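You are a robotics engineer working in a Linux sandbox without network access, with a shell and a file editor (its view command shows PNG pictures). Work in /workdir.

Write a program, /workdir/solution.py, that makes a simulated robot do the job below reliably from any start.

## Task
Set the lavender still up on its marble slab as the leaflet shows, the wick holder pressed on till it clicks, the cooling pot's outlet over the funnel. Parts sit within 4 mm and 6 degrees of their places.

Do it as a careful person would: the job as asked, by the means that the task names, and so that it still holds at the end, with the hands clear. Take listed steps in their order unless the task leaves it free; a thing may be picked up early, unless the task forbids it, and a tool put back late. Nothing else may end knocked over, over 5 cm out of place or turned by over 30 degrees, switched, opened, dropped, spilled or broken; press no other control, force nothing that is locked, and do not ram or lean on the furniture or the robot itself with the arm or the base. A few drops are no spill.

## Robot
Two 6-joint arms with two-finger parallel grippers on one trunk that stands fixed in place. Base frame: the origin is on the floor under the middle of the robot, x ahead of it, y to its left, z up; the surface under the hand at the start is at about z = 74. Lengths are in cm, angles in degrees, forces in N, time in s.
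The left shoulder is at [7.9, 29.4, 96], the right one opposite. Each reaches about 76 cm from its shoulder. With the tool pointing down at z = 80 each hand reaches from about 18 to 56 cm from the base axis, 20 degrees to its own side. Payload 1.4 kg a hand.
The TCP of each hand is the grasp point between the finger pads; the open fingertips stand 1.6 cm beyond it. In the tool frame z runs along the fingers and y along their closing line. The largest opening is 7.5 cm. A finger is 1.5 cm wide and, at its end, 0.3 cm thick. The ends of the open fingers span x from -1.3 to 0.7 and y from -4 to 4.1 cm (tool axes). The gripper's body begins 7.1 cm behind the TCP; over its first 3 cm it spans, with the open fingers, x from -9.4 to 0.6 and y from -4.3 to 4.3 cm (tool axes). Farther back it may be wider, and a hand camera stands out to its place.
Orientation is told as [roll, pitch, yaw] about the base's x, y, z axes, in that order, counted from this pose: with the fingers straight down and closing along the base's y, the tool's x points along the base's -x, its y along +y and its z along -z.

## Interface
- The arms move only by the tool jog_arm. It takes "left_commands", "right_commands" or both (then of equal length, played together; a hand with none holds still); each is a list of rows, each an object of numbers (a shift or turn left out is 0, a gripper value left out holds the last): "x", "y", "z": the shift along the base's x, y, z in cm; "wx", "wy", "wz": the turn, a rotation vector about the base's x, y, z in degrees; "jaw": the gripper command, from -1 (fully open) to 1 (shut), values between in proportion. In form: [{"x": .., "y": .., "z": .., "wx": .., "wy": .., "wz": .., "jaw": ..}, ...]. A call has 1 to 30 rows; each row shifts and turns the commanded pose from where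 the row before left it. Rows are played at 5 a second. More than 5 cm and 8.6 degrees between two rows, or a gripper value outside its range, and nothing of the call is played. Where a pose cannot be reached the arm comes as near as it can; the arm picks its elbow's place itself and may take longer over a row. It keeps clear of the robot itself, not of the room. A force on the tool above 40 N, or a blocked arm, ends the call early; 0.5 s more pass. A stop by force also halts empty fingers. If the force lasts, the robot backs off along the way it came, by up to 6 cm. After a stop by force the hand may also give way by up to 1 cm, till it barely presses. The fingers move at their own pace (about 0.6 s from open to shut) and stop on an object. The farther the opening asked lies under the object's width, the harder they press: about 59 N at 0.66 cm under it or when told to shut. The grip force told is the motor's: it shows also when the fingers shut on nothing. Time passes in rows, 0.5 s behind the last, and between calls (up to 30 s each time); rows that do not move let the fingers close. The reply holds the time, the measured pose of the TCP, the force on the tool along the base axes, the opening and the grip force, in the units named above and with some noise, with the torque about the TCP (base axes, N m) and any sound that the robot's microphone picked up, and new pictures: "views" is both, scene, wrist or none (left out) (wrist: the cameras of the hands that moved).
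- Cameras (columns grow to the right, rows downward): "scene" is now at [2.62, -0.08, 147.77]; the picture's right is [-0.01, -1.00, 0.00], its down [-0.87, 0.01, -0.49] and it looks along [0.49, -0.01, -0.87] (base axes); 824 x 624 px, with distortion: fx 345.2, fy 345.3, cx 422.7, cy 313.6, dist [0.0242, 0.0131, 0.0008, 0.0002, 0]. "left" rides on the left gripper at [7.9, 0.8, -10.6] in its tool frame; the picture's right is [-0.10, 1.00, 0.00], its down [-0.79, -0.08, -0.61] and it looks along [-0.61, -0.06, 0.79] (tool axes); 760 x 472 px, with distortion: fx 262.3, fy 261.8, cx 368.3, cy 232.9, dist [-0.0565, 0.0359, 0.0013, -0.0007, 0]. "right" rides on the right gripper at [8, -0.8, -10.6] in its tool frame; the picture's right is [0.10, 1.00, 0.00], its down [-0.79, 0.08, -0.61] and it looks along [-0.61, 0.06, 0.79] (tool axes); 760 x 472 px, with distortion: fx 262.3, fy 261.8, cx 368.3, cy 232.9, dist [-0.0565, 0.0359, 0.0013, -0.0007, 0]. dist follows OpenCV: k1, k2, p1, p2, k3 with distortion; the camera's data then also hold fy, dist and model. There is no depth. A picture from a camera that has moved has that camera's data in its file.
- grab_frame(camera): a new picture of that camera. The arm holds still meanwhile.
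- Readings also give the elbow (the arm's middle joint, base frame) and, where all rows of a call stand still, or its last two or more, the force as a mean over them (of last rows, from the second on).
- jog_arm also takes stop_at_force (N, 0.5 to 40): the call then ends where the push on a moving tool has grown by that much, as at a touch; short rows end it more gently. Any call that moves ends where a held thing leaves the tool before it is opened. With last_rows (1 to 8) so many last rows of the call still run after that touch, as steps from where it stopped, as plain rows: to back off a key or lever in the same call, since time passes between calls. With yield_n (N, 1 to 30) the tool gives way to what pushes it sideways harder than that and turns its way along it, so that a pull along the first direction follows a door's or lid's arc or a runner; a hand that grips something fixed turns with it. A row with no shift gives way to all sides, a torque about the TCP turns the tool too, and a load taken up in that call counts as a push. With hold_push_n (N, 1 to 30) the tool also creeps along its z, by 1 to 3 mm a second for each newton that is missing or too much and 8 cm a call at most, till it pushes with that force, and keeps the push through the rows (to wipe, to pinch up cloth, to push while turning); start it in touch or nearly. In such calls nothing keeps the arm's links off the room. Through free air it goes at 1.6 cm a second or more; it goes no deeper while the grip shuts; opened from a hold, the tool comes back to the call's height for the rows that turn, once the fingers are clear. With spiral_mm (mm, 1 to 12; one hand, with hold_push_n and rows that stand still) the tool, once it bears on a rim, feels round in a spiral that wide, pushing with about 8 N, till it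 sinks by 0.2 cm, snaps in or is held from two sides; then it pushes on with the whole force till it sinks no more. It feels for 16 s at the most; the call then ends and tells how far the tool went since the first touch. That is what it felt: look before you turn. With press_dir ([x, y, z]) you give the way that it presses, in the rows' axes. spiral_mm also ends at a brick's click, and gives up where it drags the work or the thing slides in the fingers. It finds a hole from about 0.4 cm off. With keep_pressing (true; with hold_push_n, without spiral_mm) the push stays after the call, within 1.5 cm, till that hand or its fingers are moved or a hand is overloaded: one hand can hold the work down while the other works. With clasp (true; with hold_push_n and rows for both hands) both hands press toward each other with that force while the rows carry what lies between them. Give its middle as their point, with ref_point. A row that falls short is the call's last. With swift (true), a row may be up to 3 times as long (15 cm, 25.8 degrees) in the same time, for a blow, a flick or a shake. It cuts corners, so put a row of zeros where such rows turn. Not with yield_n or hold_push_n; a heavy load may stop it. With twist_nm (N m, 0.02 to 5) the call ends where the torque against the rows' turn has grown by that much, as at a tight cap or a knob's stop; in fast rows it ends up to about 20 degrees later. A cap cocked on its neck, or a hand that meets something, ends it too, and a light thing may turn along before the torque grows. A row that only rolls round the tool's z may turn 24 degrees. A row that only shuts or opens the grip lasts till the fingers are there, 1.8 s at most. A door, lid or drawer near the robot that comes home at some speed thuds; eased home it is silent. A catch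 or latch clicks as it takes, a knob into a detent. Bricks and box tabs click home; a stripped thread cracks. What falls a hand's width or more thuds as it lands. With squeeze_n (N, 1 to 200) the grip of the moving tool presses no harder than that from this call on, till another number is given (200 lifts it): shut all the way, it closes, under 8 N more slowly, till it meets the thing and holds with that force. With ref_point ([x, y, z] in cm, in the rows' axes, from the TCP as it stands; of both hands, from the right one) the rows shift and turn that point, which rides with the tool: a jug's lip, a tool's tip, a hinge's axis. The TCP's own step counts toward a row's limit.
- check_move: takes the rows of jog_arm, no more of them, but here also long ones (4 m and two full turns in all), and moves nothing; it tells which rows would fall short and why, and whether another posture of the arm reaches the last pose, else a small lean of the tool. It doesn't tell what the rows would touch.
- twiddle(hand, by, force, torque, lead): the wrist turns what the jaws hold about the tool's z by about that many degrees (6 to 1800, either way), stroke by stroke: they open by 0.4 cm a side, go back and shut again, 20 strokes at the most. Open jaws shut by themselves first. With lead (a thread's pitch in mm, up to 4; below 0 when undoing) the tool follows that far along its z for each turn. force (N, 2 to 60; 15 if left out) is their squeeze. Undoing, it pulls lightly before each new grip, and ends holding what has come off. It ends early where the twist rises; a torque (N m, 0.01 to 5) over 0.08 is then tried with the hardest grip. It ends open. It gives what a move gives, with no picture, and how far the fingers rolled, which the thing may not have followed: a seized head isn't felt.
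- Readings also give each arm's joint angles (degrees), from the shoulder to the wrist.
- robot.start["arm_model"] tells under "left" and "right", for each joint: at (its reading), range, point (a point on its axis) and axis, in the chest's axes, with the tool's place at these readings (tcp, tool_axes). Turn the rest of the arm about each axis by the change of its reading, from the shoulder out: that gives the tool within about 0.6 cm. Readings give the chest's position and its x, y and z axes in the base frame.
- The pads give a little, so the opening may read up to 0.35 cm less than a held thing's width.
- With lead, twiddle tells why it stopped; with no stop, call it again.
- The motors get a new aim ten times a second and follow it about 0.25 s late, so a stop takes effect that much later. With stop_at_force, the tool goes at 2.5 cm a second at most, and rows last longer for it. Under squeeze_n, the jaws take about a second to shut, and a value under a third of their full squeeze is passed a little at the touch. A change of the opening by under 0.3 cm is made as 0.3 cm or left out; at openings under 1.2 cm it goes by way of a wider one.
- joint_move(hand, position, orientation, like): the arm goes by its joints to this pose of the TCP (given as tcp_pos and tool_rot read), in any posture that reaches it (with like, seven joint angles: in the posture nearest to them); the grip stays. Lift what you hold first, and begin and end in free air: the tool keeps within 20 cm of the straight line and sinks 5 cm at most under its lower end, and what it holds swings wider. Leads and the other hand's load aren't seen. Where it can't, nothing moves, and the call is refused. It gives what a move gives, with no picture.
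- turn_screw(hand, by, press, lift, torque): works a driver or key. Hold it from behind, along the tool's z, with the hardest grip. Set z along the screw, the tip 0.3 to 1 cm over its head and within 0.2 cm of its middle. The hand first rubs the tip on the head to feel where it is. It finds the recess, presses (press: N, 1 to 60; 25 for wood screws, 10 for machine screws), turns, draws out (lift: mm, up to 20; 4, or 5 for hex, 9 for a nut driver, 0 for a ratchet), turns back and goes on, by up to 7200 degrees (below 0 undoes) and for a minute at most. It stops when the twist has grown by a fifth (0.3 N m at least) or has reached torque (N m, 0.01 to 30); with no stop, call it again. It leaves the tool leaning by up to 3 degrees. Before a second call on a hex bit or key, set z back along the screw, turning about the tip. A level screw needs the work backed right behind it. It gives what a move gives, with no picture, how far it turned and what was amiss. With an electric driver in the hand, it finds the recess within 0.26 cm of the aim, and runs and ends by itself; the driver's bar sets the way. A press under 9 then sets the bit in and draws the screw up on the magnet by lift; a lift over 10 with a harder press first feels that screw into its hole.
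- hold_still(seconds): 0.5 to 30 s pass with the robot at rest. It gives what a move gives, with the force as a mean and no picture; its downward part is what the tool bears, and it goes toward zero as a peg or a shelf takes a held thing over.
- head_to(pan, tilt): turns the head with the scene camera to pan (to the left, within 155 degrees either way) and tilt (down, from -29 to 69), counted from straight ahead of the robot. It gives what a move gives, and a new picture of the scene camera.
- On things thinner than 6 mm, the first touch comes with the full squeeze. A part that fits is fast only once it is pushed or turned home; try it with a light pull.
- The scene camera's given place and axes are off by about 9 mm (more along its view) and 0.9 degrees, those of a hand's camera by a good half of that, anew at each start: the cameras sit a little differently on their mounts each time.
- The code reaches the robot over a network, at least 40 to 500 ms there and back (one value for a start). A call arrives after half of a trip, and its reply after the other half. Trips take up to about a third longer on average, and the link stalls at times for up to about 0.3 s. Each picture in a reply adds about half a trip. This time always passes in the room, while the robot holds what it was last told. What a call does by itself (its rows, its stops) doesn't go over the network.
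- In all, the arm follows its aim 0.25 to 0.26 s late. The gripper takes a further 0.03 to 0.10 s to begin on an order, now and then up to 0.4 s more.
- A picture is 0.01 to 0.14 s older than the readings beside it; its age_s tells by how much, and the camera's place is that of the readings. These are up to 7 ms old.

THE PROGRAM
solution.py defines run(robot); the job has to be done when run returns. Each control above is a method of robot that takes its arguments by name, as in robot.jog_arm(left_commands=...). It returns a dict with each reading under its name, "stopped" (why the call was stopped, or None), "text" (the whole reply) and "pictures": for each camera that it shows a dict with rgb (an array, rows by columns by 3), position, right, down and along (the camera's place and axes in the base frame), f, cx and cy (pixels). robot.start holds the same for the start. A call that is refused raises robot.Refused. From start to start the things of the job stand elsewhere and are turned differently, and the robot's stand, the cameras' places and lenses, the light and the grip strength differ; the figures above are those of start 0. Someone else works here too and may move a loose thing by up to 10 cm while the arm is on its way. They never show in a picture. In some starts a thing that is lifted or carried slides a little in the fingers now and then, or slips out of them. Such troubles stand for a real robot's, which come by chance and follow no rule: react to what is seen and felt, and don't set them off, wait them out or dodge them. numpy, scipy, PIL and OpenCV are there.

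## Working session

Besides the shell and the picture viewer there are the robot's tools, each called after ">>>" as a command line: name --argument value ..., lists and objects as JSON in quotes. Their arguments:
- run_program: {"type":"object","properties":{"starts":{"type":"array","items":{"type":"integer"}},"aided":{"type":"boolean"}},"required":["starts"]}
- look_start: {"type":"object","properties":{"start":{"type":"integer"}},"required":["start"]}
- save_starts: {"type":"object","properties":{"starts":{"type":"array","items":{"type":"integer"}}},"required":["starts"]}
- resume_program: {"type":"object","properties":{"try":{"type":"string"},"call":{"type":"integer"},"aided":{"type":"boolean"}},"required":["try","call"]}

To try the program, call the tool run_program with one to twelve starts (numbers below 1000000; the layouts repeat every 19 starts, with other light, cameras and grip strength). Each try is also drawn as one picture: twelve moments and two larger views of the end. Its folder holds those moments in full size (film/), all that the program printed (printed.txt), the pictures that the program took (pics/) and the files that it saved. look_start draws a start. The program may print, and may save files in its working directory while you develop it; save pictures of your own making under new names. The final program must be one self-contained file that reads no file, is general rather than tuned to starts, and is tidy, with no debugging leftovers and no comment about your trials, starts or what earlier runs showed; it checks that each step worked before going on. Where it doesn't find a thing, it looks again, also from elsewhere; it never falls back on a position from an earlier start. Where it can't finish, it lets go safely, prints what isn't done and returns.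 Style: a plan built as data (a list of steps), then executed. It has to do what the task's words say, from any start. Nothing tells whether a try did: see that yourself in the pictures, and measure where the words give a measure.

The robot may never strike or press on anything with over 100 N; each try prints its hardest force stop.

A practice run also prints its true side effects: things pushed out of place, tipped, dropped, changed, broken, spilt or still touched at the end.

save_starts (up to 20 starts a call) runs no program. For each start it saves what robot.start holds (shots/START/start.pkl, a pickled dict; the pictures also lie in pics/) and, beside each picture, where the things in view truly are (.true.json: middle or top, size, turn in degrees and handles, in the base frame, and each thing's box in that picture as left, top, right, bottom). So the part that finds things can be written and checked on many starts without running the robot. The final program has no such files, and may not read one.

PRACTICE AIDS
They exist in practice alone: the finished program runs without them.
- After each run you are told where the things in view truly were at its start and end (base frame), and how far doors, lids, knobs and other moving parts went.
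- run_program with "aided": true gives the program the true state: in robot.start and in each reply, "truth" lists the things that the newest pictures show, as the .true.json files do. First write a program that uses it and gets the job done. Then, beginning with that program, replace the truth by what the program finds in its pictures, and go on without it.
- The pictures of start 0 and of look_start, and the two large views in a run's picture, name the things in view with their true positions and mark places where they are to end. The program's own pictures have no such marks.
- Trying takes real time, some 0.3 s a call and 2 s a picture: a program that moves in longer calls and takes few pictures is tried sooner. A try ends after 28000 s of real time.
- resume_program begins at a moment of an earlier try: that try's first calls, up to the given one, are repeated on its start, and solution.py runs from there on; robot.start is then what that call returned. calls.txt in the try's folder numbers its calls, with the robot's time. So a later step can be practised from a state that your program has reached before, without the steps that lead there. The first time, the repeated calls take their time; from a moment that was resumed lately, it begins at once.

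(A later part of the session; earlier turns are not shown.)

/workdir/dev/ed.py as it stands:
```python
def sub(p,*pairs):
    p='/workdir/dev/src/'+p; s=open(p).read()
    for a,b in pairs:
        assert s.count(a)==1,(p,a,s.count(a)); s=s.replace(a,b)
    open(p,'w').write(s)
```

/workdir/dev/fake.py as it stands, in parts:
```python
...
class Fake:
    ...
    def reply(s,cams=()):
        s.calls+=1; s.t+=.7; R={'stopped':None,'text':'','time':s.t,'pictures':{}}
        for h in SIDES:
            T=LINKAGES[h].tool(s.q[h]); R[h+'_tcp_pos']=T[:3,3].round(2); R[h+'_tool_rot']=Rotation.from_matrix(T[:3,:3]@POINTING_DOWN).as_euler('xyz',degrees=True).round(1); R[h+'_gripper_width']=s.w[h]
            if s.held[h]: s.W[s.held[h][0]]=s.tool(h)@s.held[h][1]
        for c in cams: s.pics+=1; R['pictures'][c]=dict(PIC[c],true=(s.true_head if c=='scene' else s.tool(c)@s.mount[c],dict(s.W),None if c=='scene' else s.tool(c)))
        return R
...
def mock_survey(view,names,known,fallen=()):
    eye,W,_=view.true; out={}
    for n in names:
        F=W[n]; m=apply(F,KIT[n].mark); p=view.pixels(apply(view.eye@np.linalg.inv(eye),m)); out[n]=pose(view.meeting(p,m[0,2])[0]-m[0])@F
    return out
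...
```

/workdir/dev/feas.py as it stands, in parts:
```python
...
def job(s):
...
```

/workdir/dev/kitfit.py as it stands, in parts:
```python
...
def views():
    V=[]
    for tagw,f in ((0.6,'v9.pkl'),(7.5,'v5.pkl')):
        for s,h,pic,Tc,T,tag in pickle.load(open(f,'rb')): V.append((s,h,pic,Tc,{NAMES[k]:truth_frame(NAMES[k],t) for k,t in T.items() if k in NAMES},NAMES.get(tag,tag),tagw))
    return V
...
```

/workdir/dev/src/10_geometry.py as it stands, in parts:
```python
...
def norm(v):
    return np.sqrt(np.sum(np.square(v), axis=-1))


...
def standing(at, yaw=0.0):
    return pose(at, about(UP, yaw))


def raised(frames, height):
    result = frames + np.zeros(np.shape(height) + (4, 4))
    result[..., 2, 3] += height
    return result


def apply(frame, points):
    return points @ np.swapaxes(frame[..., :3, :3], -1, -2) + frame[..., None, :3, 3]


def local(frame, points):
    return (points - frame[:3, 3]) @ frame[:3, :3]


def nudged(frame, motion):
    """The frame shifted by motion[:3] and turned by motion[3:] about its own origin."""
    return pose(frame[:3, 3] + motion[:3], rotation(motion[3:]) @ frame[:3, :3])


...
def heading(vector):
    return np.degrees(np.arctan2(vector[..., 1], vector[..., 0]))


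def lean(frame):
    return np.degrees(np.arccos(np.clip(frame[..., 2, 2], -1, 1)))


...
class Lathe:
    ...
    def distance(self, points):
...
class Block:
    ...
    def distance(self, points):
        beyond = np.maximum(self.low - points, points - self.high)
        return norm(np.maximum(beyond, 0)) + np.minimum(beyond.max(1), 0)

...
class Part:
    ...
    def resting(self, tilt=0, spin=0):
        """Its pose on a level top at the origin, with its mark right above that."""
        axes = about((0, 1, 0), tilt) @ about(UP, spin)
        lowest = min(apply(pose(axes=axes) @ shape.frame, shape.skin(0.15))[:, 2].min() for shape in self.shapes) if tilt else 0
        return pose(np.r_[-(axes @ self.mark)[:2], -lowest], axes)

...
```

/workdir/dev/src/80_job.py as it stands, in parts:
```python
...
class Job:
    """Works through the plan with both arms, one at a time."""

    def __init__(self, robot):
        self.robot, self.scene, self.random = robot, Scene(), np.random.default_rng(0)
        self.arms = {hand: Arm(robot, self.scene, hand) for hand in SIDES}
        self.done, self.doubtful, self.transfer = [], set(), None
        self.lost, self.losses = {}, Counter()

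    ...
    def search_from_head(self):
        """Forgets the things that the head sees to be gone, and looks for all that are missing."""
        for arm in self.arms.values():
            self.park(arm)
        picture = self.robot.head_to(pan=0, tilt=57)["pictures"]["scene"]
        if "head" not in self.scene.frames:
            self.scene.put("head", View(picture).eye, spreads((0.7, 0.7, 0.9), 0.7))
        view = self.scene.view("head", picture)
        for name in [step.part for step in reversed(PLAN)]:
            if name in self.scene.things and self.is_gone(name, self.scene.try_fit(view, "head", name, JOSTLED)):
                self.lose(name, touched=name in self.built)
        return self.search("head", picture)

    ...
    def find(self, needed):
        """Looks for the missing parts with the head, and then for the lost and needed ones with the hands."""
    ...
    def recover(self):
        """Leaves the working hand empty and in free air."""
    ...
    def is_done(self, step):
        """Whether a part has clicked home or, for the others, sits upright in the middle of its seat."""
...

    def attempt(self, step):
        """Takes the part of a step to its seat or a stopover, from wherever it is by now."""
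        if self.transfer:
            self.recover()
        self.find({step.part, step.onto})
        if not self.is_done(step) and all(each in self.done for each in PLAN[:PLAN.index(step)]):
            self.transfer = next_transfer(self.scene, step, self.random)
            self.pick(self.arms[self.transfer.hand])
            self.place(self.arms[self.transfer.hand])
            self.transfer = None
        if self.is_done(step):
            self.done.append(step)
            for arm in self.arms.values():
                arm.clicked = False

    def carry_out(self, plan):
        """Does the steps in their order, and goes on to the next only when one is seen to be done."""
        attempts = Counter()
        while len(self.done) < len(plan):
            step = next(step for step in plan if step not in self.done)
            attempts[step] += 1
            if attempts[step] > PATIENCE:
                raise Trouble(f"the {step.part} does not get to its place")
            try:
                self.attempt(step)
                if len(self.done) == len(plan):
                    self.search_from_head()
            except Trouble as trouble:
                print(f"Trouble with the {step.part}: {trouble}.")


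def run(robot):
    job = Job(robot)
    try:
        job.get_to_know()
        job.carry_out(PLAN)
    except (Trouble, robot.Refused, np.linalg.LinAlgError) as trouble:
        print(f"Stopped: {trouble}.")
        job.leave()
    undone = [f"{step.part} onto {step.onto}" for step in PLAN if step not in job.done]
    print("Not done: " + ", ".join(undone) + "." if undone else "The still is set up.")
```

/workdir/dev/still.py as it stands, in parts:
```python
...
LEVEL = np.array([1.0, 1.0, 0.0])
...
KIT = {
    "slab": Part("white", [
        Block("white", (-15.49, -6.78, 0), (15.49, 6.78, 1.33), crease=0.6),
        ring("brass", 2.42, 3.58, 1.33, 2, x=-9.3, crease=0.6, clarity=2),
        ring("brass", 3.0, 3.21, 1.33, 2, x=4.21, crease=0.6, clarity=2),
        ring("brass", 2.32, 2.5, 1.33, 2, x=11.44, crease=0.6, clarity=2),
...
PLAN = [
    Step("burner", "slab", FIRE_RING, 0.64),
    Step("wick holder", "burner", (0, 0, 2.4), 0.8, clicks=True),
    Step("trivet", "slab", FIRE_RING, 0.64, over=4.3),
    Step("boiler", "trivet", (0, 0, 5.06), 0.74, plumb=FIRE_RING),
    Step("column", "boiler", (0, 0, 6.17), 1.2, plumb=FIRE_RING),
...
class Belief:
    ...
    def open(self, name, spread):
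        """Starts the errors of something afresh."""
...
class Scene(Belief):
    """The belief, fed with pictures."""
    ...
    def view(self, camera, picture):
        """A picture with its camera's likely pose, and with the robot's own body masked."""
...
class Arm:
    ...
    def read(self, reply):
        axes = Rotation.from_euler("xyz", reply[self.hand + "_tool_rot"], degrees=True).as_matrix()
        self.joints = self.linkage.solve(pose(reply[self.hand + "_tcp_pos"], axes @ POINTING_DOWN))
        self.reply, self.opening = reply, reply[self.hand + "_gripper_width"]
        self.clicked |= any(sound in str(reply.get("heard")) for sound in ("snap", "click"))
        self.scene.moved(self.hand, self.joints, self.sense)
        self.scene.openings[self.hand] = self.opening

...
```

```bash
cd /workdir/dev && cat src/55_scene.py src/60_control.py; cat fake.py; cat logger.py; cat dropper.py
```

```text
class Scene(Belief):
    """The belief, fed with pictures."""

    def __init__(self):
        super().__init__()
        self.openings = dict.fromkeys(SIDES, WIDEST)
        self.things, self.unsure = [], {}

    @property
    def missing(self):
        return [name for name in KIT if name not in self.things]

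    def placed(self, *left_out):
        """The known things with their poses, as obstacles or as what blocks a view."""
        return [(KIT[name], self.frame(name)) for name in self.things if name not in left_out]

    def arm_spheres(self, hand):
        joints = self.postures[hand][0]
        return LINKAGES[hand].spheres(joints + self.bias(hand, joints), self.openings[hand])

    def view(self, camera, picture):
        """A picture with its camera's likely pose, and with the robot's own body masked."""
        view = View(picture)
        view.eye = self.frame(camera)
        for hand in SIDES:
            if camera == hand + " camera":
                view.mask_fingers(self.frame(hand), self.openings[hand])
            else:
                view.mask_spheres(*self.arm_spheres(hand))
        return view

    def take(self, found, name, camera):
        frame, slopes = self.against(name, camera)
        self.learn(slopes, *found.evidence(frame))

    def see_fingers(self, hand, picture):
        camera, view = hand + " camera", View(picture)
        view.eye = self.frame(camera)
        view.tones = np.minimum(view.tones, np.percentile(view.tones[380:470, 300:440], 60) + 0.14)
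        tool, slopes = self.against(hand, camera)
        found = fit(view, Fingers, tool, slopes @ self.covariance @ slopes.T)
        if found and found.quality > 0.4:
            self.take(found, hand, camera)
        return found

    def add(self, name, frame, spread=None):
        """Notes a part that was found standing on the table or, given a spread, in any pose."""
        if spread is None:
            spread = spreads((1.5, 1.5, 0.033), (0.1, 0.1, 4 if KIT[name].period else 0.1))
        self.put(name, frame, spread)
        self.things.append(name)
        if name in FINS:
            self.unsure[name] = 0.0

    def lose(self, name):
        """Forgets a thing that is no longer where it was."""
        self.carriers[name] = None
        self.unsure.pop(name, None)
        self.things = [other for other in self.things if other != name]

    def slip(self, name, sink, shift, swing, tilt, twist):
        """The spread of a held part that may sink, shift, swing about the closing line, tilt, and twist about the upright."""
        spread, up = spreads(shift, (tilt, swing, tilt)), self.frame(self.carriers[name])[2, :3]
        spread[:3, :3] += sink ** 2 * np.outer(up, up)
        spread[3:, 3:] += np.radians(twist) ** 2 * np.outer(up, up)
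        lever = carried(self.frames[name][:3, 3] - PAD)
        return lever @ spread @ lever.T

    def gripped(self, name, hand, grip):
        """Notes that the fingers have closed on a part, which they may have turned to suit their pads."""
        self.hand_over(name, hand)
        self.unsure.pop(name, None)
        tilt = 2.0 if grip.beside else 0.8
        self.doubt(name, self.slip(name, 0, (0.1, 0.2, 0.1), tilt, tilt, 6 * bool(KIT[name].period)))

    def seated(self, step, goal):
        """Notes that a part was let go in its seat, where it rights itself."""
        self.hand_over(step.part, None)
        if step.lie:
            return self.doubt(step.part, ROUGHLY)
        off = abs(self.frame(step.part) - goal)[:3, 3]
        self.doubt(step.part, spreads(off + (0.1, 0.1, 0.15), (2, 2, 3 * bool(KIT[step.part].period))))
        yaw, play = heading((goal if step.also else self.frame(step.part))[:3, 0]), 0.15 if step.onto else 5
        self.tie(step.part, step.onto, standing(goal[:3, 3], yaw), spreads((play, play, 0.05), (0.5, 0.5, 0.7 if step.also else 10)))

    def try_fit(self, view, camera, name, doubt=np.zeros((6, 6))):
        """Fits one thing to a view; `doubt` widens the spread of its pose for this fit."""
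        view.eye = self.frame(camera)
        frame, slopes = self.against(name, camera)
        own = slopes[:, self.slots[name]]
        spread = slopes @ self.covariance @ slopes.T + own @ doubt @ own.T
        return fit(view, KIT[name], frame, spread, self.placed(name))

    def presence(self, name, found):
        """How plainly a thing shows where it was fitted, by its edges and its colours."""
        return found.quality + 0.4 * paint_score(found.outline.view, KIT[name], found.frame, 2, self.placed(name)).max()

    def check_yaws(self, view):
        """Turns nearly round parts to the yaw that the plainest view so far has shown."""
        for name, plainest in list(self.unsure.items()):
            frame, plain = turned_right(view, name, self.frame(name))
            turn = wrapped(heading(frame[:3, 0] @ self.frame(name)[:3, :3]), KIT[name].period)
            if plain > plainest + 0.02 and abs(turn) > 10:
                self.frames[name] = frame
                spin = np.r_[0, 0, 0, np.radians(5) * frame[:3, 2]]
                self.doubt(name, np.outer(spin, spin))
            self.unsure[name] = max(plain, plainest)
            if plain > 0.25:
                del self.unsure[name]

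    def see(self, view, camera, main=None, mishap=None):
        """Fits all things in a view, the plainest first and the `main` one last, and returns their fits.

        A mishap may have upset the main thing within that spread; this is believed only if it fits far better.
        """
        fits = {}
        sizes = {name: KIT[name].radius / norm(apply(self.frame(name), KIT[name].middle)[0] - view.eye[:3, 3])
                 for name in self.things if name != "leaflet" or camera == "head"}
        for name in sorted(sizes, key=lambda name: (name == main, -sizes[name])):
            if sizes[name] * view.focal[0] < 7 and camera != "head":
                continue
            found = self.try_fit(view, camera, name)
            if found and name == main and mishap is not None:
                upset = self.try_fit(view, camera, name, mishap)
                if upset and upset.quality > max((1.2 if KIT[name].period else 1.6) * found.quality, 0.25):
                    self.doubt(name, mishap)
                    found = upset
            if found:
                fits[name] = found
                if found.quality > (0.22 if name == main else 0.3) and found.surprise < 30:
                    self.take(found, name, camera)
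        view.eye = self.frame(camera)
        self.check_yaws(view)
        return fits


# -------------------------------------------------------------------------------- arm control

# Degrees by which each joint trails its command, and how that grows with the N m that it bears.
FRICTION_LAG = np.array([0.365, 0.4, 0.6, 1.05, 1.01, 0.79])
LAG_PER_MOMENT = np.array([0, 0.135, 0.079, 0.13, 0, 0])
SAG_PER_MOMENT = np.array([0, -0.029, -0.04, -0.025, 0, 0])
STICTION = np.array([0.12, 0.06, 0.18, 0.1, 0.09, 0.06])
# The share of its last shortfall by which a joint falls short again when it goes on the same way.
PERSISTENCE = np.array([0.3, 0.55, 0.2, 0, 0, 0.2])
STIFFNESS = np.radians([80, 80, 80, 10, 10, 10])
JITTER = np.array([0.125, 0.096, 0.165, 0.112, 0.177, 0.104])
COMMAND_NOISE = spreads(0.07, 0.13)
ROW_KEYS = ("x", "y", "z", "wx", "wy", "wz")


class Arm:
    """Drives one arm to joint readings, leading each joint by the lag of its friction and its load."""

    def __init__(self, robot, scene, hand):
        self.robot, self.scene, self.hand, self.linkage = robot, scene, hand, LINKAGES[hand]
        self.sense, self.short, self.lag, self.clicked = np.zeros(6), np.zeros(6), FRICTION_LAG, False
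        self.read(robot.start)
        self.command = self.joints
        self.bear(0)

    @property
    def tool(self):
        return self.scene.frame(self.hand)

    def bear(self, load, point=PAD, doubt=0.0):
        """Sets the weight in N that hangs on a point of the tool; below 0, the tool presses down.

        While there is doubt about it, it is learned from how far the moves fall short.
        """
        self.load, self.load_point, self.load_variance = load, point, doubt ** 2

    def give(self, joints):
        """The degrees by which each joint has to be led for each newton of load."""
        point = apply(self.linkage.tool(joints), self.load_point)[0]
        return np.degrees(self.linkage.jacobian(joints, point)[2]) / 100 / STIFFNESS

    def read(self, reply):
        axes = Rotation.from_euler("xyz", reply[self.hand + "_tool_rot"], degrees=True).as_matrix()
        self.joints = self.linkage.solve(pose(reply[self.hand + "_tcp_pos"], axes @ POINTING_DOWN))
        self.reply, self.opening = reply, reply[self.hand + "_gripper_width"]
        self.clicked |= any(sound in str(reply.get("heard")) for sound in ("snap", "click"))
        self.scene.moved(self.hand, self.joints, self.sense)
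        self.scene.openings[self.hand] = self.opening

    def jog(self, rows, **options):
        self.read(self.robot.jog_arm(**{self.hand + "_commands": rows}, **options))
        if self.reply["stopped"]:
            self.command = self.joints
            raise Trouble(self.reply["stopped"])
        if "out of reach" in self.reply["text"]:
            reply = self.reply
            self.catch_up()
            self.reply = reply

    def catch_up(self):
        """Gives the last command anew: a row that falls short changes it, and so does a stop of either arm."""
        tool = self.linkage.tool(self.command)
        turn = Rotation.from_matrix(tool[:3, :3] @ POINTING_DOWN).as_euler("xyz", degrees=True)
        with suppress(self.robot.Refused):
            self.read(self.robot.joint_move(hand=self.hand, position=tool[:3, 3].tolist(), orientation=turn.tolist(),
                                            like=np.insert(self.command, 2, 0).tolist()))

    def look(self):
        self.jog([{"z": 0.0}], views="wrist")

    def set_opening(self, opening, **options):
        self.jog([{"jaw": jaw_for(opening)}], **options)

    def lead(self, posture, moving=True):
        """The command that brings the joints to a posture."""
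        moments, bent = self.linkage.weight_moments(posture), self.load * self.give(posture)
        lag = self.lag + LAG_PER_MOMENT * abs(moments - bent * STIFFNESS)
        lead = SAG_PER_MOMENT * moments + bent + self.sense * lag * np.where(moving, 1, 0.25)
        return np.clip(posture + lead, JOINT_LOW, JOINT_HIGH)

    def play(self, commands, opening=None, look=False):
        """Plays one row for each command, comes to rest and, if asked, takes a picture."""
        tools, rows = self.linkage.tool(np.array([self.command, *commands])), []
        for start, end in zip(tools, tools[1:]):
            motion = motion_between(start, end) * np.repeat([1, np.degrees(1)], 3)
            count = int(max(norm(motion[:3]) / 4.9, norm(motion[3:]) / 8.4)) + 1
            rows += [dict(zip(ROW_KEYS, map(float, motion / count))) for _ in range(count)]
        rows += [{"z": 0.0}] * (1 + look)
        if opening is not None:
            rows[0]["jaw"] = jaw_for(opening)
        self.command = commands[-1]
        for begin in range(0, len(rows), 30):
            self.jog(rows[begin:begin + 30], **({"views": "wrist"} if look and begin + 30 >= len(rows) else {}))

    def push(self, posture, forces, point):
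        """Presses straight down with a point of the tool, one force a row, on what it rests on in that posture."""
        commands = []
        for force in forces:
            self.bear(-force, point)
            commands.append(self.lead(posture))
        self.play(commands)

    def follow(self, postures, **options):
        """Goes through postures, one a row, and learns the load from how far the joints fall short."""
        moving = abs(postures - self.joints).max(0) > 0.04
        commands, last = [], self.joints
        for posture in postures:
            self.sense = np.clip(self.sense + (posture - last) / 0.05, -1, 1)
            commands.append(self.lead(posture, moving))
            last = posture
        self.play(commands, **options)
        self.short, give = np.clip((last - self.joints) * self.sense * moving, -0.25, 0.6), self.give(last)
        gain = self.load_variance * give * moving * (abs(self.sense) == 1) / (2 * JITTER) ** 2
        self.load += gain @ (last - self.joints) / (1 + gain @ give)
        self.load_variance /= 1 + gain @ give

    def travel(self, waypoints, speed, **options):
        """Goes through postures in free air, easing into and out of each, and learns the joints' lag."""
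        postures = []
        for start, end in zip(waypoints, waypoints[1:]):
            tools = self.linkage.tool(np.linspace(start, end, 9))
            turn = Rotation.from_matrix(tools[1:, :3, :3] @ tools[:-1, :3, :3].swapaxes(1, 2)).magnitude()
            steps = np.maximum(norm(np.diff(tools[:, :3, 3], axis=0)) / 4.4, np.degrees(turn) / 7.6)
            along = np.r_[0, np.cumsum(np.maximum(steps, abs(end - start).max() / 80) + 1e-9)] / speed
            strides = np.r_[0.5, np.ones(max(int(np.ceil(along[-1] - 1.4)), 0)), 0.65, 0.25]
            shares = np.interp(np.cumsum(strides) / strides.sum() * along[-1], along, np.linspace(0, 1, 9))
            postures += list(start + shares[:, None] * (end - start))
        self.follow(np.array(postures), **options)
        self.lag = self.lag + 0.12 * (abs(end - start) > 2) * np.clip((end - self.joints) * self.sense, -0.5, 0.5)

    def posture(self, tool):
        joints = self.scene.posture(self.hand, tool)
        if joint_room(joints) < 0:
            raise Trouble(f"out of the {self.hand} arm's reach")
        return joints

    def glide(self, *tools, stride=1.3, **options):
        """Moves the tool along straight lines through poses, `stride` cm a row at most."""
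        postures, start = [], self.linkage.tool(self.joints)
        for tool in tools:
            motion = motion_between(start, self.linkage.tool(self.posture(tool)))
            count = int(max(norm(motion[:3]) / stride, np.degrees(norm(motion[3:])) / 5)) + 1
            postures += [self.linkage.solve(nudged(start, motion * (k + 1) / count)) for k in range(count)]
            start = nudged(start, motion)
        postures.insert(-1, 0.7 * postures[-1] + 0.3 * ([self.joints] + postures)[-2])
        self.follow(np.array(postures), **options)

    def trim(self, tool, point, weights, tolerance, tries=4):
        """Brings a point that rides with the tool to its goal, moving as few joints as will do.

        Each joint that moves adds its own jitter. Returns the weighted error that is left.
        """
        for attempt in range(tries + 1):
            now = self.tool @ pose(point)
            error = motion_between(now, tool @ pose(point)) * weights
            if norm(error) < tolerance or attempt == tries:
                break
            used = np.array(list(product((0, 1), repeat=6)))
            slopes = self.linkage.jacobian(self.joints, now[:3, 3]) * weights[:, None] * used[:, None]
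            steps = np.linalg.pinv(slopes) @ error * used
            inverse = np.linalg.inv(self.linkage.jacobian(self.joints, self.tool[:3, 3]))
            noise = np.diag(JITTER ** 2) + inverse @ COMMAND_NOISE @ inverse.T
            risk = norm(error - np.einsum("nab,nb->na", slopes, steps)) ** 2 + np.einsum("nab,bc,nac->n", slopes, noise, slopes)
            risk += (0.012 * norm(steps) ** 2) ** 2
            if risk.argmin() == 0:
                break
            step = steps[risk.argmin()]
            step -= self.scene.errors[self.hand][BACKLASH] * (np.sign(step) - self.sense) * (step != 0)
            step += np.sign(step) * (STICTION + PERSISTENCE * self.short * (step * self.sense > 0))
            self.follow(self.joints + np.array([[0.6], [1]]) * step)
        return norm(error)


def jaw_for(opening):
    return float(np.clip(1 - 2 * opening / WIDEST, -1, 1))
"""offline stand-in: friction model, mocked vision"""
from feas import *
import feas, time, traceback
PIC={k:{a:b for a,b in p.items()} for k,p in pickle.load(open('../shots/0/start.pkl','rb'))['pictures'].items()}
class Fake:
    class Refused(Exception): pass
    def __init__(s,seed):
        s.rng=r=np.random.default_rng(seed); s.W=frames(L[seed%19]); st=pickle.load(open(f'../shots/{seed%19}/start.pkl','rb'))
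        s.q={h:np.delete(st[h+'_joint angles'],2) for h in SIDES}; s.cmd={h:LINKAGES[h].tool(s.q[h]) for h in SIDES}; s.off={h:np.clip(r.normal(0,1.8,6),-4,4) for h in SIDES}
        s.mount={h:nudged(MOUNTS[h],r.normal(0,[.3]*3+[.003]*3)) for h in SIDES}; s.w={h:7.5 for h in SIDES}; s.held={h:None for h in SIDES}; s.t=0; s.pics=0; s.calls=0; s.low=(9,''); s.notes=[]; s.drops=list(r.choice([p.part for p in PLAN],int(os.environ.get('DROPS',0)),replace=False))
        s.head=View(PIC['scene']).eye; s.true_head=nudged(s.head,r.normal(0,[.5]*3+[.008]*3)); s.start=s.reply(SIDES)
    def tool(s,h): return LINKAGES[h].tool(s.q[h]+s.off[h])
    def reply(s,cams=()):
        s.calls+=1; s.t+=.7; R={'stopped':None,'text':'','time':s.t,'pictures':{}}
        for h in SIDES:
            T=LINKAGES[h].tool(s.q[h]); R[h+'_tcp_pos']=T[:3,3].round(2); R[h+'_tool_rot']=Rotation.from_matrix(T[:3,:3]@POINTING_DOWN).as_euler('xyz',degrees=True).round(1); R[h+'_gripper_width']=s.w[h]
            if s.held[h]: s.W[s.held[h][0]]=s.tool(h)@s.held[h][1]
        for c in cams: s.pics+=1; R['pictures'][c]=dict(PIC[c],true=(s.true_head if c=='scene' else s.tool(c)@s.mount[c],dict(s.W),None if c=='scene' else s.tool(c)))
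        return R
    def head_to(s,pan,tilt): return s.reply(['scene'])
    def hold_still(s,seconds): return s.reply()
    def joint_move(s,hand,position,orientation,like):
        s.cmd[hand]=pose(position,Rotation.from_euler('xyz',orientation,degrees=True).as_matrix()@POINTING_DOWN); return s.reply()
    def jog_arm(s,left_commands=None,right_commands=None,views=None,hold_push_n=None,**k):
        h='left' if left_commands else 'right'; rows=left_commands or right_commands; assert 1<=len(rows)<=30; lk=LINKAGES[h]; M=lk.weight_moments(s.q[h]); jit=s.rng.normal(0,JITTER); path=[]
        for r in rows:
            m=np.array([r.get(a,0) for a in ROW_KEYS]); assert norm(m[:3])<=5 and norm(m[3:])<=8.6; s.cmd[h]=nudged(s.cmd[h],m*np.repeat([1,np.pi/180],3)); c=lk.solve(s.cmd[h]); M=lk.weight_moments(c); c=c-SAG_PER_MOMENT*M; band=FRICTION_LAG+LAG_PER_MOMENT*abs(M)+jit; s.t+=.2
            if s.held[h] and np.isfinite(c).all(): c=c-KIT[s.held[h][0]].weight*np.degrees(lk.jacobian(c,apply(s.tool(h)@s.held[h][1],KIT[s.held[h][0]].middle)[0])[2])/100/STIFFNESS
            assert np.isfinite(c).all()
            s.q[h]=np.clip(s.q[h],c-band,c+band); path.append(s.q[h]+s.off[h])
            if 'jaw' in r: s.jaw(h,(1-r['jaw'])*3.75)
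            if s.held[h] and s.held[h][0] in s.drops and (s.tool(h)@s.held[h][1])[2,3]>s.W[s.held[h][0]][2,3]+3:
                n=s.held[h][0]; s.drops.remove(n); s.held[h]=None; s.w[h]=0; s.cmd={a:LINKAGES[a].tool(s.q[a]) for a in SIDES}
                if KIT[n].topples:
                    for _ in range(50):
                        F=standing(np.r_[s.W[n][:2,3]+s.rng.normal(0,1.5,2),74],s.rng.uniform(0,360))@KIT[n].resting(KIT[n].topples)
                        if all(KIT[m].distance(local(G,apply(F,KIT[n].skin))).min()>0 for m,G in s.W.items() if m!=n): s.W[n]=F; break
                R=s.reply(); R['stopped']='left the tool'; return R
        hd=s.held[h]; sc=S.Scene(); room=Room(sc,h,[(KIT[n],F) for n,F in s.W.items() if not(hd and n==hd[0])],s.w[h],other_posture=s.q[OTHER[h]]); g=room.gaps(np.array(path))[1]
        if g.min()<s.low[0]: s.low=(round(g.min(),2),np.unravel_index(g.argmin(),g.shape)[1].item(),s.now)
        if hold_push_n and hd: s.q[h]=lk.solve(raised(s.tool(h),s.W['burner'][2,3]+2.4-(s.tool(h)@hd[1])[2,3]))-s.off[h]; R=s.reply([h] if views else ()); R['text']='sound: a click'; return R
        return s.reply([h] if views else ())
    def jaw(s,h,w):
        T=s.tool(h); s.t+=.5
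        if w<.1 and not s.held[h]:
            for n,F in s.W.items():
                for g in KIT[n].grips:
                    p=local(F,apply(T,PAD+[0,-g.beside,0]))[0]
                    if norm(p[:2])<.6 and abs(p[2]-g.tips-1.1)<.9:
                        rel=np.linalg.inv(T)@F; rel[1,3]-=local(T,apply(F,np.array([0,0,p[2]])))[0,1]+g.beside; s.held[h]=(n,rel); s.w[h]=g.width-.1; return
        if s.held[h]:
            if w<s.w[h]: return
            n=s.held[h][0]; F=T@s.held[h][1]; s.held[h]=None; z=74; e=None
            for st in PLAN+[PIPE_AT_REST]:
                a=apply(s.W[st.onto],np.array(st.seat))[0]
                if st.part==n and norm(a-F[:3,3])<1.5: z=a[2]; e=F[:3,3]-a
            if e is None or norm(e[:2])>.2 or abs(e[2])>.3: s.notes.append(f'{n}:{e if e is None else e.round(2)}')
            s.W[n]=standing((*F[:2,3],z),heading(F[:3,0]))
        s.w[h]=w
    now=''
class MockView(View):
    def __init__(s,p):
        s.true=p.get('true'); s.rgb=p['rgb']; s.dist=np.array(p['dist'],float); s.focal=np.array([p['f'],p['fy']]); s.centre=np.array([p['cx'],p['cy']])
        s.eye=pose(p['position'],Rotation.from_matrix(np.array([p['right'],p['down'],p['along']]).T).as_matrix()); s.tones=np.ones((472,760,1),np.float32); s.free=np.pad(np.ones(np.subtract(s.rgb.shape[:2],6),np.uint8),3)
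def mock_fit(view,part,expected,spread,others=()):
    eye,W,tool=view.true; F=tool if part is Fingers else W[next(n for n in KIT if KIT[n] is part)]; F=view.eye@np.linalg.inv(eye)@F
    if part is not Fingers and not part.period: F=F@standing((0,0,0),heading(local(F,expected[:3,1][None]+F[:3,3])[0])-90)
    o=Outline(view,part,expected,others)
    if not o.enough: return None
    J=o.drawn(expected)[2]; info=(J.T*o.weights*.5)@J; K=np.linalg.inv(spread+np.diag(np.repeat([.02,.002],3)**2)); z=motion_between(expected,F)
    d=np.linalg.solve(info+K,info@z+J.T@(np.sqrt(o.weights*.5)*np.random.normal(0,.7,len(J)))); su=d@K@d
    return Fit(nudged(expected,d),info,K@d,.55 if su<40 else .1,su,o)
def mock_survey(view,names,known,fallen=()):
    eye,W,_=view.true; out={}
    for n in names:
        F=W[n]; m=apply(F,KIT[n].mark); p=view.pixels(apply(view.eye@np.linalg.inv(eye),m)); out[n]=pose(view.meeting(p,m[0,2])[0]-m[0])@F
    return out
def mock_push(a,posture,forces,point): a.bear(-forces[-1],point); a.clicked|=max(forces)>10
S.Arm.push=mock_push
S.View=MockView; S.fit=mock_fit; S.survey=mock_survey; S.turned_right=lambda v,n,f:(f,.3); S.Scene.presence=lambda s,n,f:f.quality
def one(seed):
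    R=Fake(seed); t0=time.time(); out=[]; nt=S.next_transfer
    def spy(scene,step,*a,**k):
        R.now=step.part; t=nt(scene,step,*a,**k); out.append(f'{step.part[:2]}{"" if t.step==step else "*"}{t.hand[0]}{np.degrees(np.arccos(-t.tool[2,2])):.0f}'+(f'({t.cost:.0f})' if t.cost>3.5 else '')); return t
    S.next_transfer=spy; S.print=lambda *a:out.append('['+' '.join(map(str,a))+']')
    try: S.run(R)
    except Exception: out.append(traceback.format_exc())
    S.next_transfer=nt
    return f'{seed} '+' '.join(out)+f' | sim {R.t:.0f} calls {R.calls} pics {R.pics} cpu {time.time()-t0:.0f} low {R.low} {R.notes}'
if __name__=='__main__':
    with Pool(2) as p:
        for r in p.imap(one,[int(a) for a in sys.argv[1:]]): print(r,flush=True)
"""dev wrapper: runs still.run and logs"""
import sys,os,time,pickle,copy,traceback,cv2,numpy as np
import still as S
from lay import NAMES
CAP=520
def run(robot,main=None,hook=None):
    t0=time.time(); f=open('log.pkl','wb'); st={'truth':{}, 'n':0,'step':'','pic':None}
    def put(*e): pickle.dump(e,f); f.flush()
    def truth(r):
        T={NAMES[t['name']]:t for t in r.get('truth',None) or [] if t['name'] in NAMES}; st['truth']=T; return T
    class Spy:
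        Refused=robot.Refused; start=robot.start
        def __getattr__(s,name):
            def call(**k):
                if st['n']>CAP: raise RuntimeError('call cap')
                r=hook(robot,name,k,stack(),st) if hook else getattr(robot,name)(**k); st['n']+=1; st['time']=r.get('time')
                put('call',st['n'],st['step'],name,k,{a:b for a,b in r.items() if a not in('pictures','truth')},truth(r) if r.get('pictures') else None,time.time()-t0,sys._getframe(1).f_code.co_name,stack()); return r
            return call
    def stack(): return '/'.join(x.name for x in traceback.extract_stack() if x.filename.endswith('still.py') and x.name not in('run','jog','follow','play'))
    view,see,nt=S.Scene.view,S.Scene.see,S.next_transfer
    def view2(s,camera,picture): st['pic']=picture; return view(s,camera,picture)
    def see2(s,v,camera,main=None,mishap=None):
        before=pickle.dumps(s); fits=see(s,v,camera,main,mishap); doubts={main:mishap} if main else None; p=dict(st['pic']); p['rgb']=cv2.imencode('.png',p['rgb'])[1]
        put('see',st['n'],st['step'],camera,p,before,doubts,{n:(x.quality,x.surprise,x.outline.share) for n,x in fits.items()},{n:s.frame(n) for n in list(s.frames)+list(S.SIDES)},st['truth'],stack()); return fits
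    def nt2(scene,step,*a,**k):
        st['step']=step.part; t=nt(scene,step,*a,**k); put('plan',st['n'],step.part,t); return t
    S.Scene.view,S.Scene.see,S.next_transfer=view2,see2,nt2
    fo=S.Arm.follow
    def fo2(a,postures,**k):
        q0,l0,lag=a.joints,a.load,a.lag; fo(a,postures,**k); put('follow',st['n'],st['step'],dict(h=a.hand,q0=q0,goal=postures[-1],q=a.joints,cmd=a.command,sense=a.sense,load0=l0,load=a.load,give=a.give(a.joints),lag=lag,stack=stack()))
    S.Arm.follow=fo2
    def pr(*a): put('print',st['n'],st['step'],' '.join(map(str,a))); print(f'[{st["n"]}]',*a)
    S.print=pr
    try: main(Spy(),st,put) if main else S.run(Spy())
    except Exception: print(traceback.format_exc())
    print('calls',st['n'],'sim',st.get('time'),'real',round(time.time()-t0))
"""practice: lets the held part fall at a chosen moment, as a slip does"""
import numpy as np, still as S
class Dropper:
    def __init__(s,seed): s.rng=np.random.default_rng(seed); s.left=None; s.want=lambda st:False; s.count=0
    def __call__(s,robot,name,k,stack,st):
        h='left' if 'left_commands' in k else 'right'; rows=k.get(h+'_commands')
        if name=='jog_arm' and s.left is not None and ('pick/glide' in stack or 'carry/go' in stack):
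            if s.left<len(rows):
                n=max(s.left,1); rows=[dict(r) for r in rows[:n+2]]; rows[n-1]['jaw']=S.jaw_for(min(s.width+0.7,7.5)); s.left=None; s.count+=1
                robot.jog_arm(**{h+'_commands':rows}); r=robot.jog_arm(**{h+'_commands':[{'jaw':1.0}]})
                r=dict(robot.joint_move(hand=h,position=list(map(float,r[h+'_tcp_pos'])),orientation=list(map(float,r[h+'_tool_rot'])),like=list(map(float,r[h+'_joint angles']))))
                r['stopped']='the held thing left the tool (practice)'; return r
            s.left-=len(rows)
        r=getattr(robot,name)(**k)
        if 'squeeze_n' in k and 'pick' in stack:
            s.left=None
            if s.want(st): s.left=int(s.rng.integers(5,19)); s.width=r[h+'_gripper_width']
        return r
```

```bash
cd /workdir/dev && cat feas.py ed.py build.sh sh1.py; cat sh4.py | head -40; ls ../runs | tail -5; ls ../runs/029* 
```

```text
from kitfit import *
from lay import gather
from multiprocessing import Pool
import time
L=gather()
for k,F in pickle.load(open('leaf2.pkl','rb')).items():
    if k==4: continue
    if k==5: F=standing((73,-7,74),-84)
    if k==12: F=standing((59,0,74),-88)
    L[k]['leaflet']=dict(centre=apply(F,np.array([0,9.65,0]))[0],yaw=heading(F[:3,0]))
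PARK={h:LINKAGES[h].solve(pose([25,48*s,100],aim(40.*s,0.))) for h,s in SIDES.items()}
def frames(T):
    W={n:truth_frame(n,t) for n,t in T.items() if n!='leaflet'}; W['pipe rest']=raised(W['pipe'],-.6)
    if 'leaflet' in T: t=T['leaflet']; W['leaflet']=standing((*t['centre'][:2],74),t['yaw'])@pose((0,-9.65,0))
    else: W['leaflet']=standing((max(66,apply(W['slab'],KIT['slab'].skin)[:,0].max()+8),0,74),-90)
    return W
def job(s):
    W=frames(L[s]); out=f'{s:2}'; t0=time.time()
    for st in PLAN:
        part=KIT[st.part]; G=W[st.onto]@pose(st.seat); G[:3,:3]=W['slab'][:3,:3]; best=(np.inf,); can=''
        for h in SIDES:
            o='left' if h=='right' else 'right'; c,r=LINKAGES[o].spheres(PARK[o],7.5); other=(c[-13:],r[-13:])
            for g in part.grips:
                P=PITCHES[PITCHES<=g.steepest]; tools=g.tools(AZIMUTHS[None],P[:,None]+0*AZIMUTHS)
                c1=awkwardness(Room(LINKAGES[h],[(KIT[n],F) for n,F in W.items()],other,g.opening),W[st.part]@tools,(0,1.5,4),0)
                c2=awkwardness(Room(LINKAGES[h],[(KIT[n],G if n==st.part else F) for n,F in W.items()],other,g.opening),G@tools,(0,1.5,st.depth+2.5),0)
                c=np.min([c1+np.roll(c2,k,1) for k in range(0,36,max(1,part.period//10))],0)+(P[:,None]/50)**2
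                i,j=np.unravel_index(c.argmin(),c.shape)
                if c[i,j]<best[0]: best=(c[i,j],h,P[i])
                if np.isfinite(c1).any(): can+=h[0]
                if np.isfinite(c2).any(): can+=h[0].upper()
        out+=f' {st.part[:3]}:'+(f'{best[1][0]}{best[2]:.0f}/{best[0]:.1f}' if np.isfinite(best[0]) else 'X'+''.join(sorted(set(can))))
        W[st.part]=G
    return out+f' {time.time()-t0:.0f}s'
if __name__=='__main__':
  with Pool(2) as p:
    for r in p.imap(job,range(19)): print(r,flush=True)
def sub(p,*pairs):
    p='/workdir/dev/src/'+p; s=open(p).read()
    for a,b in pairs:
        assert s.count(a)==1,(p,a,s.count(a)); s=s.replace(a,b)
    open(p,'w').write(s)
#!/bin/bash
cd /workdir/dev; cat src/*.py > still.py
from lg import *
def shots(runs):
    out=[]
    for run in runs:
        for e in load(run):
            if e[0]=='shot': out.append((run,)+e)
    return out
RUNS=['030_start12','030_start13','030_start14']
if __name__=='__main__':
    tiles=[]; seen=set()
    for run,_,n,name,cam,p,sc,T,at in shots(RUNS):
        if cam=='head' or (run,name) in seen or T[name].get('tilt',0)<5: continue
        seen.add((run,name)); sc=pickle.loads(sc); p=dict(p); p['rgb']=cv2.imdecode(p['rgb'],1); v=sc.view(cam,p); c=v.pixels(np.array([T[name]['centre']]))[0].astype(int)
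        im=np.pad(p['rgb'],((120,120),(120,120),(0,0)))[c[1]:c[1]+240,c[0]:c[0]+240].copy(); cv2.putText(im,f"{run[-2:]} {name} {T[name]['tilt']}",(2,14),0,.5,(255,0,0),1); tiles.append(im)
    tiles+=[tiles[0]*0]*(-len(tiles)%5)
    cv2.imwrite('../pics/a.png',np.vstack([np.hstack(tiles[i:i+5]) for i in range(0,len(tiles),5)])[...,::-1])
from sh2 import *
def close(es):
    run,_,n,name,cam,p,sc,T,at=es[0]; t0=time.time(); V=[prep(e) for e in es]; sc=V[-1][0]; V=[v for _,v in V]; c=np.array(T[name]['centre']); part=KIT[name]
    r=np.random.default_rng(n); at=c+r.normal(0,1.2,3); g=np.arange(-7,7.1,.7); spots=np.array([(at[0]+x,at[1]+y,74) for x in g for y in g if np.hypot(x,y)<6])
    oth=sc.placed(name); R=recognise(V,name,spots,oth)
    if not R: return f'{run[-2:]} {name} nothing',[]
    s,b=R[0]; err=centre(name,b)-c; tilt=T[name]['tilt']
    alt=next((r for r in R if r[1][:3,2]@b[:3,2]<.9 or norm(r[1][:3,3]-b[:3,3])>2),None); ims=[]
    for v in V:
        im=overlay(v,part,b,oth,200); cv2.putText(im,f'{run[-2:]} {name[:6]} {tilt}/{lean(b):.0f} {s:.2f}',(2,14),0,.45,(255,255,0),1); ims.append(im)
    bad=abs(tilt-lean(b))>8 or norm(err[:2])>1.2
    return f'{run[-2:]} {name:12} tilt {tilt:3}/{lean(b):3.0f} {s:.2f} err {err} alt '+(f'{alt[0]:.2f}@{lean(alt[1]):.0f}' if alt else '-')+f' | {time.time()-t0:.0f}s'+' <<<'*int(bad),ims*int(bad or s<.7)
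if __name__=='__main__':
    G={}
    for e in shots(RUNS):
        if e[4]!='head' and (len(sys.argv)<2 or e[3].split()[0] in sys.argv): G.setdefault((e[0],e[3]),[]).append(e)
    ims=[]
    with Pool(2) as p:
        for r,im in p.imap(close,G.values()): print(r,flush=True); ims+=im
    if ims: save('../pics/a.png',ims,8)
029_start47
029_start49
030_start12
030_start13
030_start14
../runs/029_start44:
calls.txt
film
film.png
log.pkl
pics
printed.txt
solution.py

../runs/029_start45:
calls.txt
film
film.png
log.pkl
pics
printed.txt
solution.py

../runs/029_start46:
calls.txt
film
film.png
log.pkl
pics
printed.txt
solution.py

../runs/029_start47:
calls.txt
film
film.png
log.pkl
pics
printed.txt
solution.py

../runs/029_start49:
calls.txt
film
film.png
log.pkl
pics
printed.txt
solution.py
```

```bash
cd /workdir/dev && cat src_v6/*.py > ../solution.py && python -c "import ast;ast.parse(open('../solution.py').read())" && python - <<'E'
from ed import sub
sub('80_job.py',
('''    def attempt(self, step):
        """Takes the part of a step to its seat or a stopover, from wherever it is by now."""
        if self.transfer:
            self.recover()
        self.find({step.part, step.onto})
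        if not self.is_done(step) and all(each in self.done for each in PLAN[:PLAN.index(step)]):
''','''    @property
    def to_do(self):
        return [step for step in self.plan if step not in self.done]

    def attempt(self, step):
        """Takes the part of a step to its seat or a stopover, from wherever it is by now."""
        if self.transfer:
            self.recover()
        if not self.is_done(step):
            self.find({step.part, step.onto})
        if step != self.to_do[0]:
            return
        if not self.is_done(step):
'''),
('''    def carry_out(self, plan):
''','''    def carry_out(self):
'''),
('''        while len(self.done) < len(plan):
            step = next(step for step in plan if step not in self.done)
''','''        while self.to_do:
            step = self.to_do[0]
'''),
('if len(self.done) == len(plan):','if not self.to_do:'),
('job = Job(robot)','job = Job(robot, PLAN)'),
('job.carry_out(PLAN)','job.carry_out()'),
('for step in PLAN if step not in job.done]','for step in job.to_do]'),
('''    def __init__(self, robot):
        self.robot, self.scene, self.random = robot, Scene(), np.random.default_rng(0)''','''    def __init__(self, robot, plan):
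        self.robot, self.plan, self.scene, self.random = robot, plan, Scene(), np.random.default_rng(0)'''),
('for step in reversed(PLAN)]','for step in reversed(self.plan)]'),
)
s=open('fake.py').read()
a=s.index("                if KIT[n].topples:"); b=s.index("                R=s.reply(); R['stopped']='left the tool'")
s=s[:a]+'''                if n=='pipe' or s.rng.random()<float(os.environ.get('FALL',.8)):
                    for k in range(500):
                        F=standing(np.r_[apply(s.W[n],KIT[n].mark)[0,:2]+s.rng.normal(0,1.5+k/25,2),74],s.rng.uniform(0,360))@KIT[n].resting(*KIT[n].lying[s.rng.integers(len(KIT[n].lying))])
                        if all(KIT[m].distance(local(G,apply(F,KIT[n].skin))).min()>0 for m,G in s.W.items() if m!=n): s.W[n]=F; break
'''+s[b:]
s=s.replace("            s.W[n]=standing((*F[:2,3],z),heading(F[:3,0]))","            s.W[n]=standing((*F[:2,3],z),heading(F[:3,0])) if lean(F)<20 else raised(F,74-apply(F,KIT[n].skin)[:,2].min())")
s=s.replace('''        F=W[n]; m=apply''','''        F=W[n]
        if lean(F)>10 or F[2,3]>74.8: continue
        m=apply''')
s=s.replace("def mock_push(",'''def seen_at(view,n):
    eye,W,_=view.true; return view.eye@np.linalg.inv(eye)@W[n]
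def mock_spots(view,name,last,things):
    m=apply(view.true[1][name],KIT[name].mark)[0]; return [m+np.random.normal(0,1,3)*LEVEL]
def mock_recognise(views,name,spot,things,hunches):
    F=seen_at(views[-1],name)
    return (.9,nudged(F,np.random.normal(0,[.15]*3+[.02]*3))) if norm(apply(F,KIT[name].mark)[0,:2]-spot[:2])<6.5 else (.3,None)
S.likely_spots=mock_spots; S.recognise=mock_recognise
def mock_push(''')
s=s.replace("def mock_survey(view,names,known,fallen=())","def mock_survey(view,names,known)")
s=s.replace('''{"" if t.step==step else "*"}''','''{"" if t.step==step else "_" if t.step.lie else "*"}''')
open('fake.py','w').write(s)
E
./build.sh; export OMP_NUM_THREADS=1 OPENBLAS_NUM_THREADS=1; (DROPS=3 python fake.py 0 1 2 3 4 5 6 7 8 9 10 11 12 13 14 15 16 17 18 > fake.out 2>&1 &); sleep 5; cat fake.out
```

```text
(no output)
```

>>> run_program --starts '[31]'

```text
start 31: the program ran to its end; ended at 707 s after 320 calls; force stops 0; side effects: none; picture: runs/031_start31/film.png
truly, at the start (base frame, cm): marble slab middle [36.3, 0.5, 75.0], turned -86.0 degrees; spirit burner middle [41.3, 46.3, 75.6], turned -133.0 degrees; iron trivet middle [29.7, 28.5, 76.9], turned -107.0 degrees; copper boiler middle [42.6, 28.5, 77.7], turned 175.0 degrees; copper column middle [51.1, 4.0, 76.8], turned 87.0 degrees; lavender sieve middle [30.0, 46.3, 77.0], turned -179.0 degrees; onion dome middle [56.7, 31.7, 77.3], turned -168.0 degrees; scent flask middle [54.3, -7.7, 76.5], turned 59.0 degrees; little funnel middle [47.7, -3.3, 75.4], turned 86.0 degrees; walnut pedestal middle [26.1, -37.5, 77.5], turned 78.0 degrees; cooling pot middle [24.6, -26.9, 77.7], turned -86.0 degrees; cooling coil middle [35.9, -32.8, 79.2], turned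 -176.0 degrees; swan neck pipe middle [60.9, -34.5, 79.4], turned -82.0 degrees; still thermometer middle [51.8, -15.4, 75.1], turned -87.0 degrees; wick holder middle [23.8, 7.4, 74.9], turned -163.0 degrees; leaflet middle [69.8, 1.2, 87.3], turned -86.0 degrees
truly, at the end (base frame, cm): marble slab middle [36.3, 0.5, 75.0], turned -86.0 degrees; iron trivet middle [35.6, 9.6, 78.3], turned 93.0 degrees; copper boiler middle [35.6, 9.7, 84.1], turned 138.0 degrees; copper column middle [35.6, 9.7, 89.4], turned 107.0 degrees; onion dome middle [35.6, 9.8, 94.6], turned 156.0 degrees; scent flask middle [37.1, -11.0, 77.9], turned 14.0 degrees; little funnel middle [37.0, -11.0, 80.6], turned 1.0 degrees; walnut pedestal middle [36.5, -3.8, 78.9], turned 62.0 degrees; cooling pot middle [36.6, -5.7, 85.5], turned -86.0 degrees; cooling coil middle [36.4, -3.7, 87.9], turned -72.0 degrees; swan neck pipe middle [35.9, 3.0, 96.7], turned -86.0 degrees; still thermometer middle [35.5, 9.8, 101.5], turned -77.0 degrees; pipe holder middle [58.4, -34.8, 77.2], turned -82.0 degrees
Trouble with the wick holder: the fingers did not close on the wick holder as they should.
Trouble with the wick holder: the fingers did not close on the wick holder as they should.
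Trouble with the wick holder: the fingers did not close on the wick holder as they should.
The still is set up.
```

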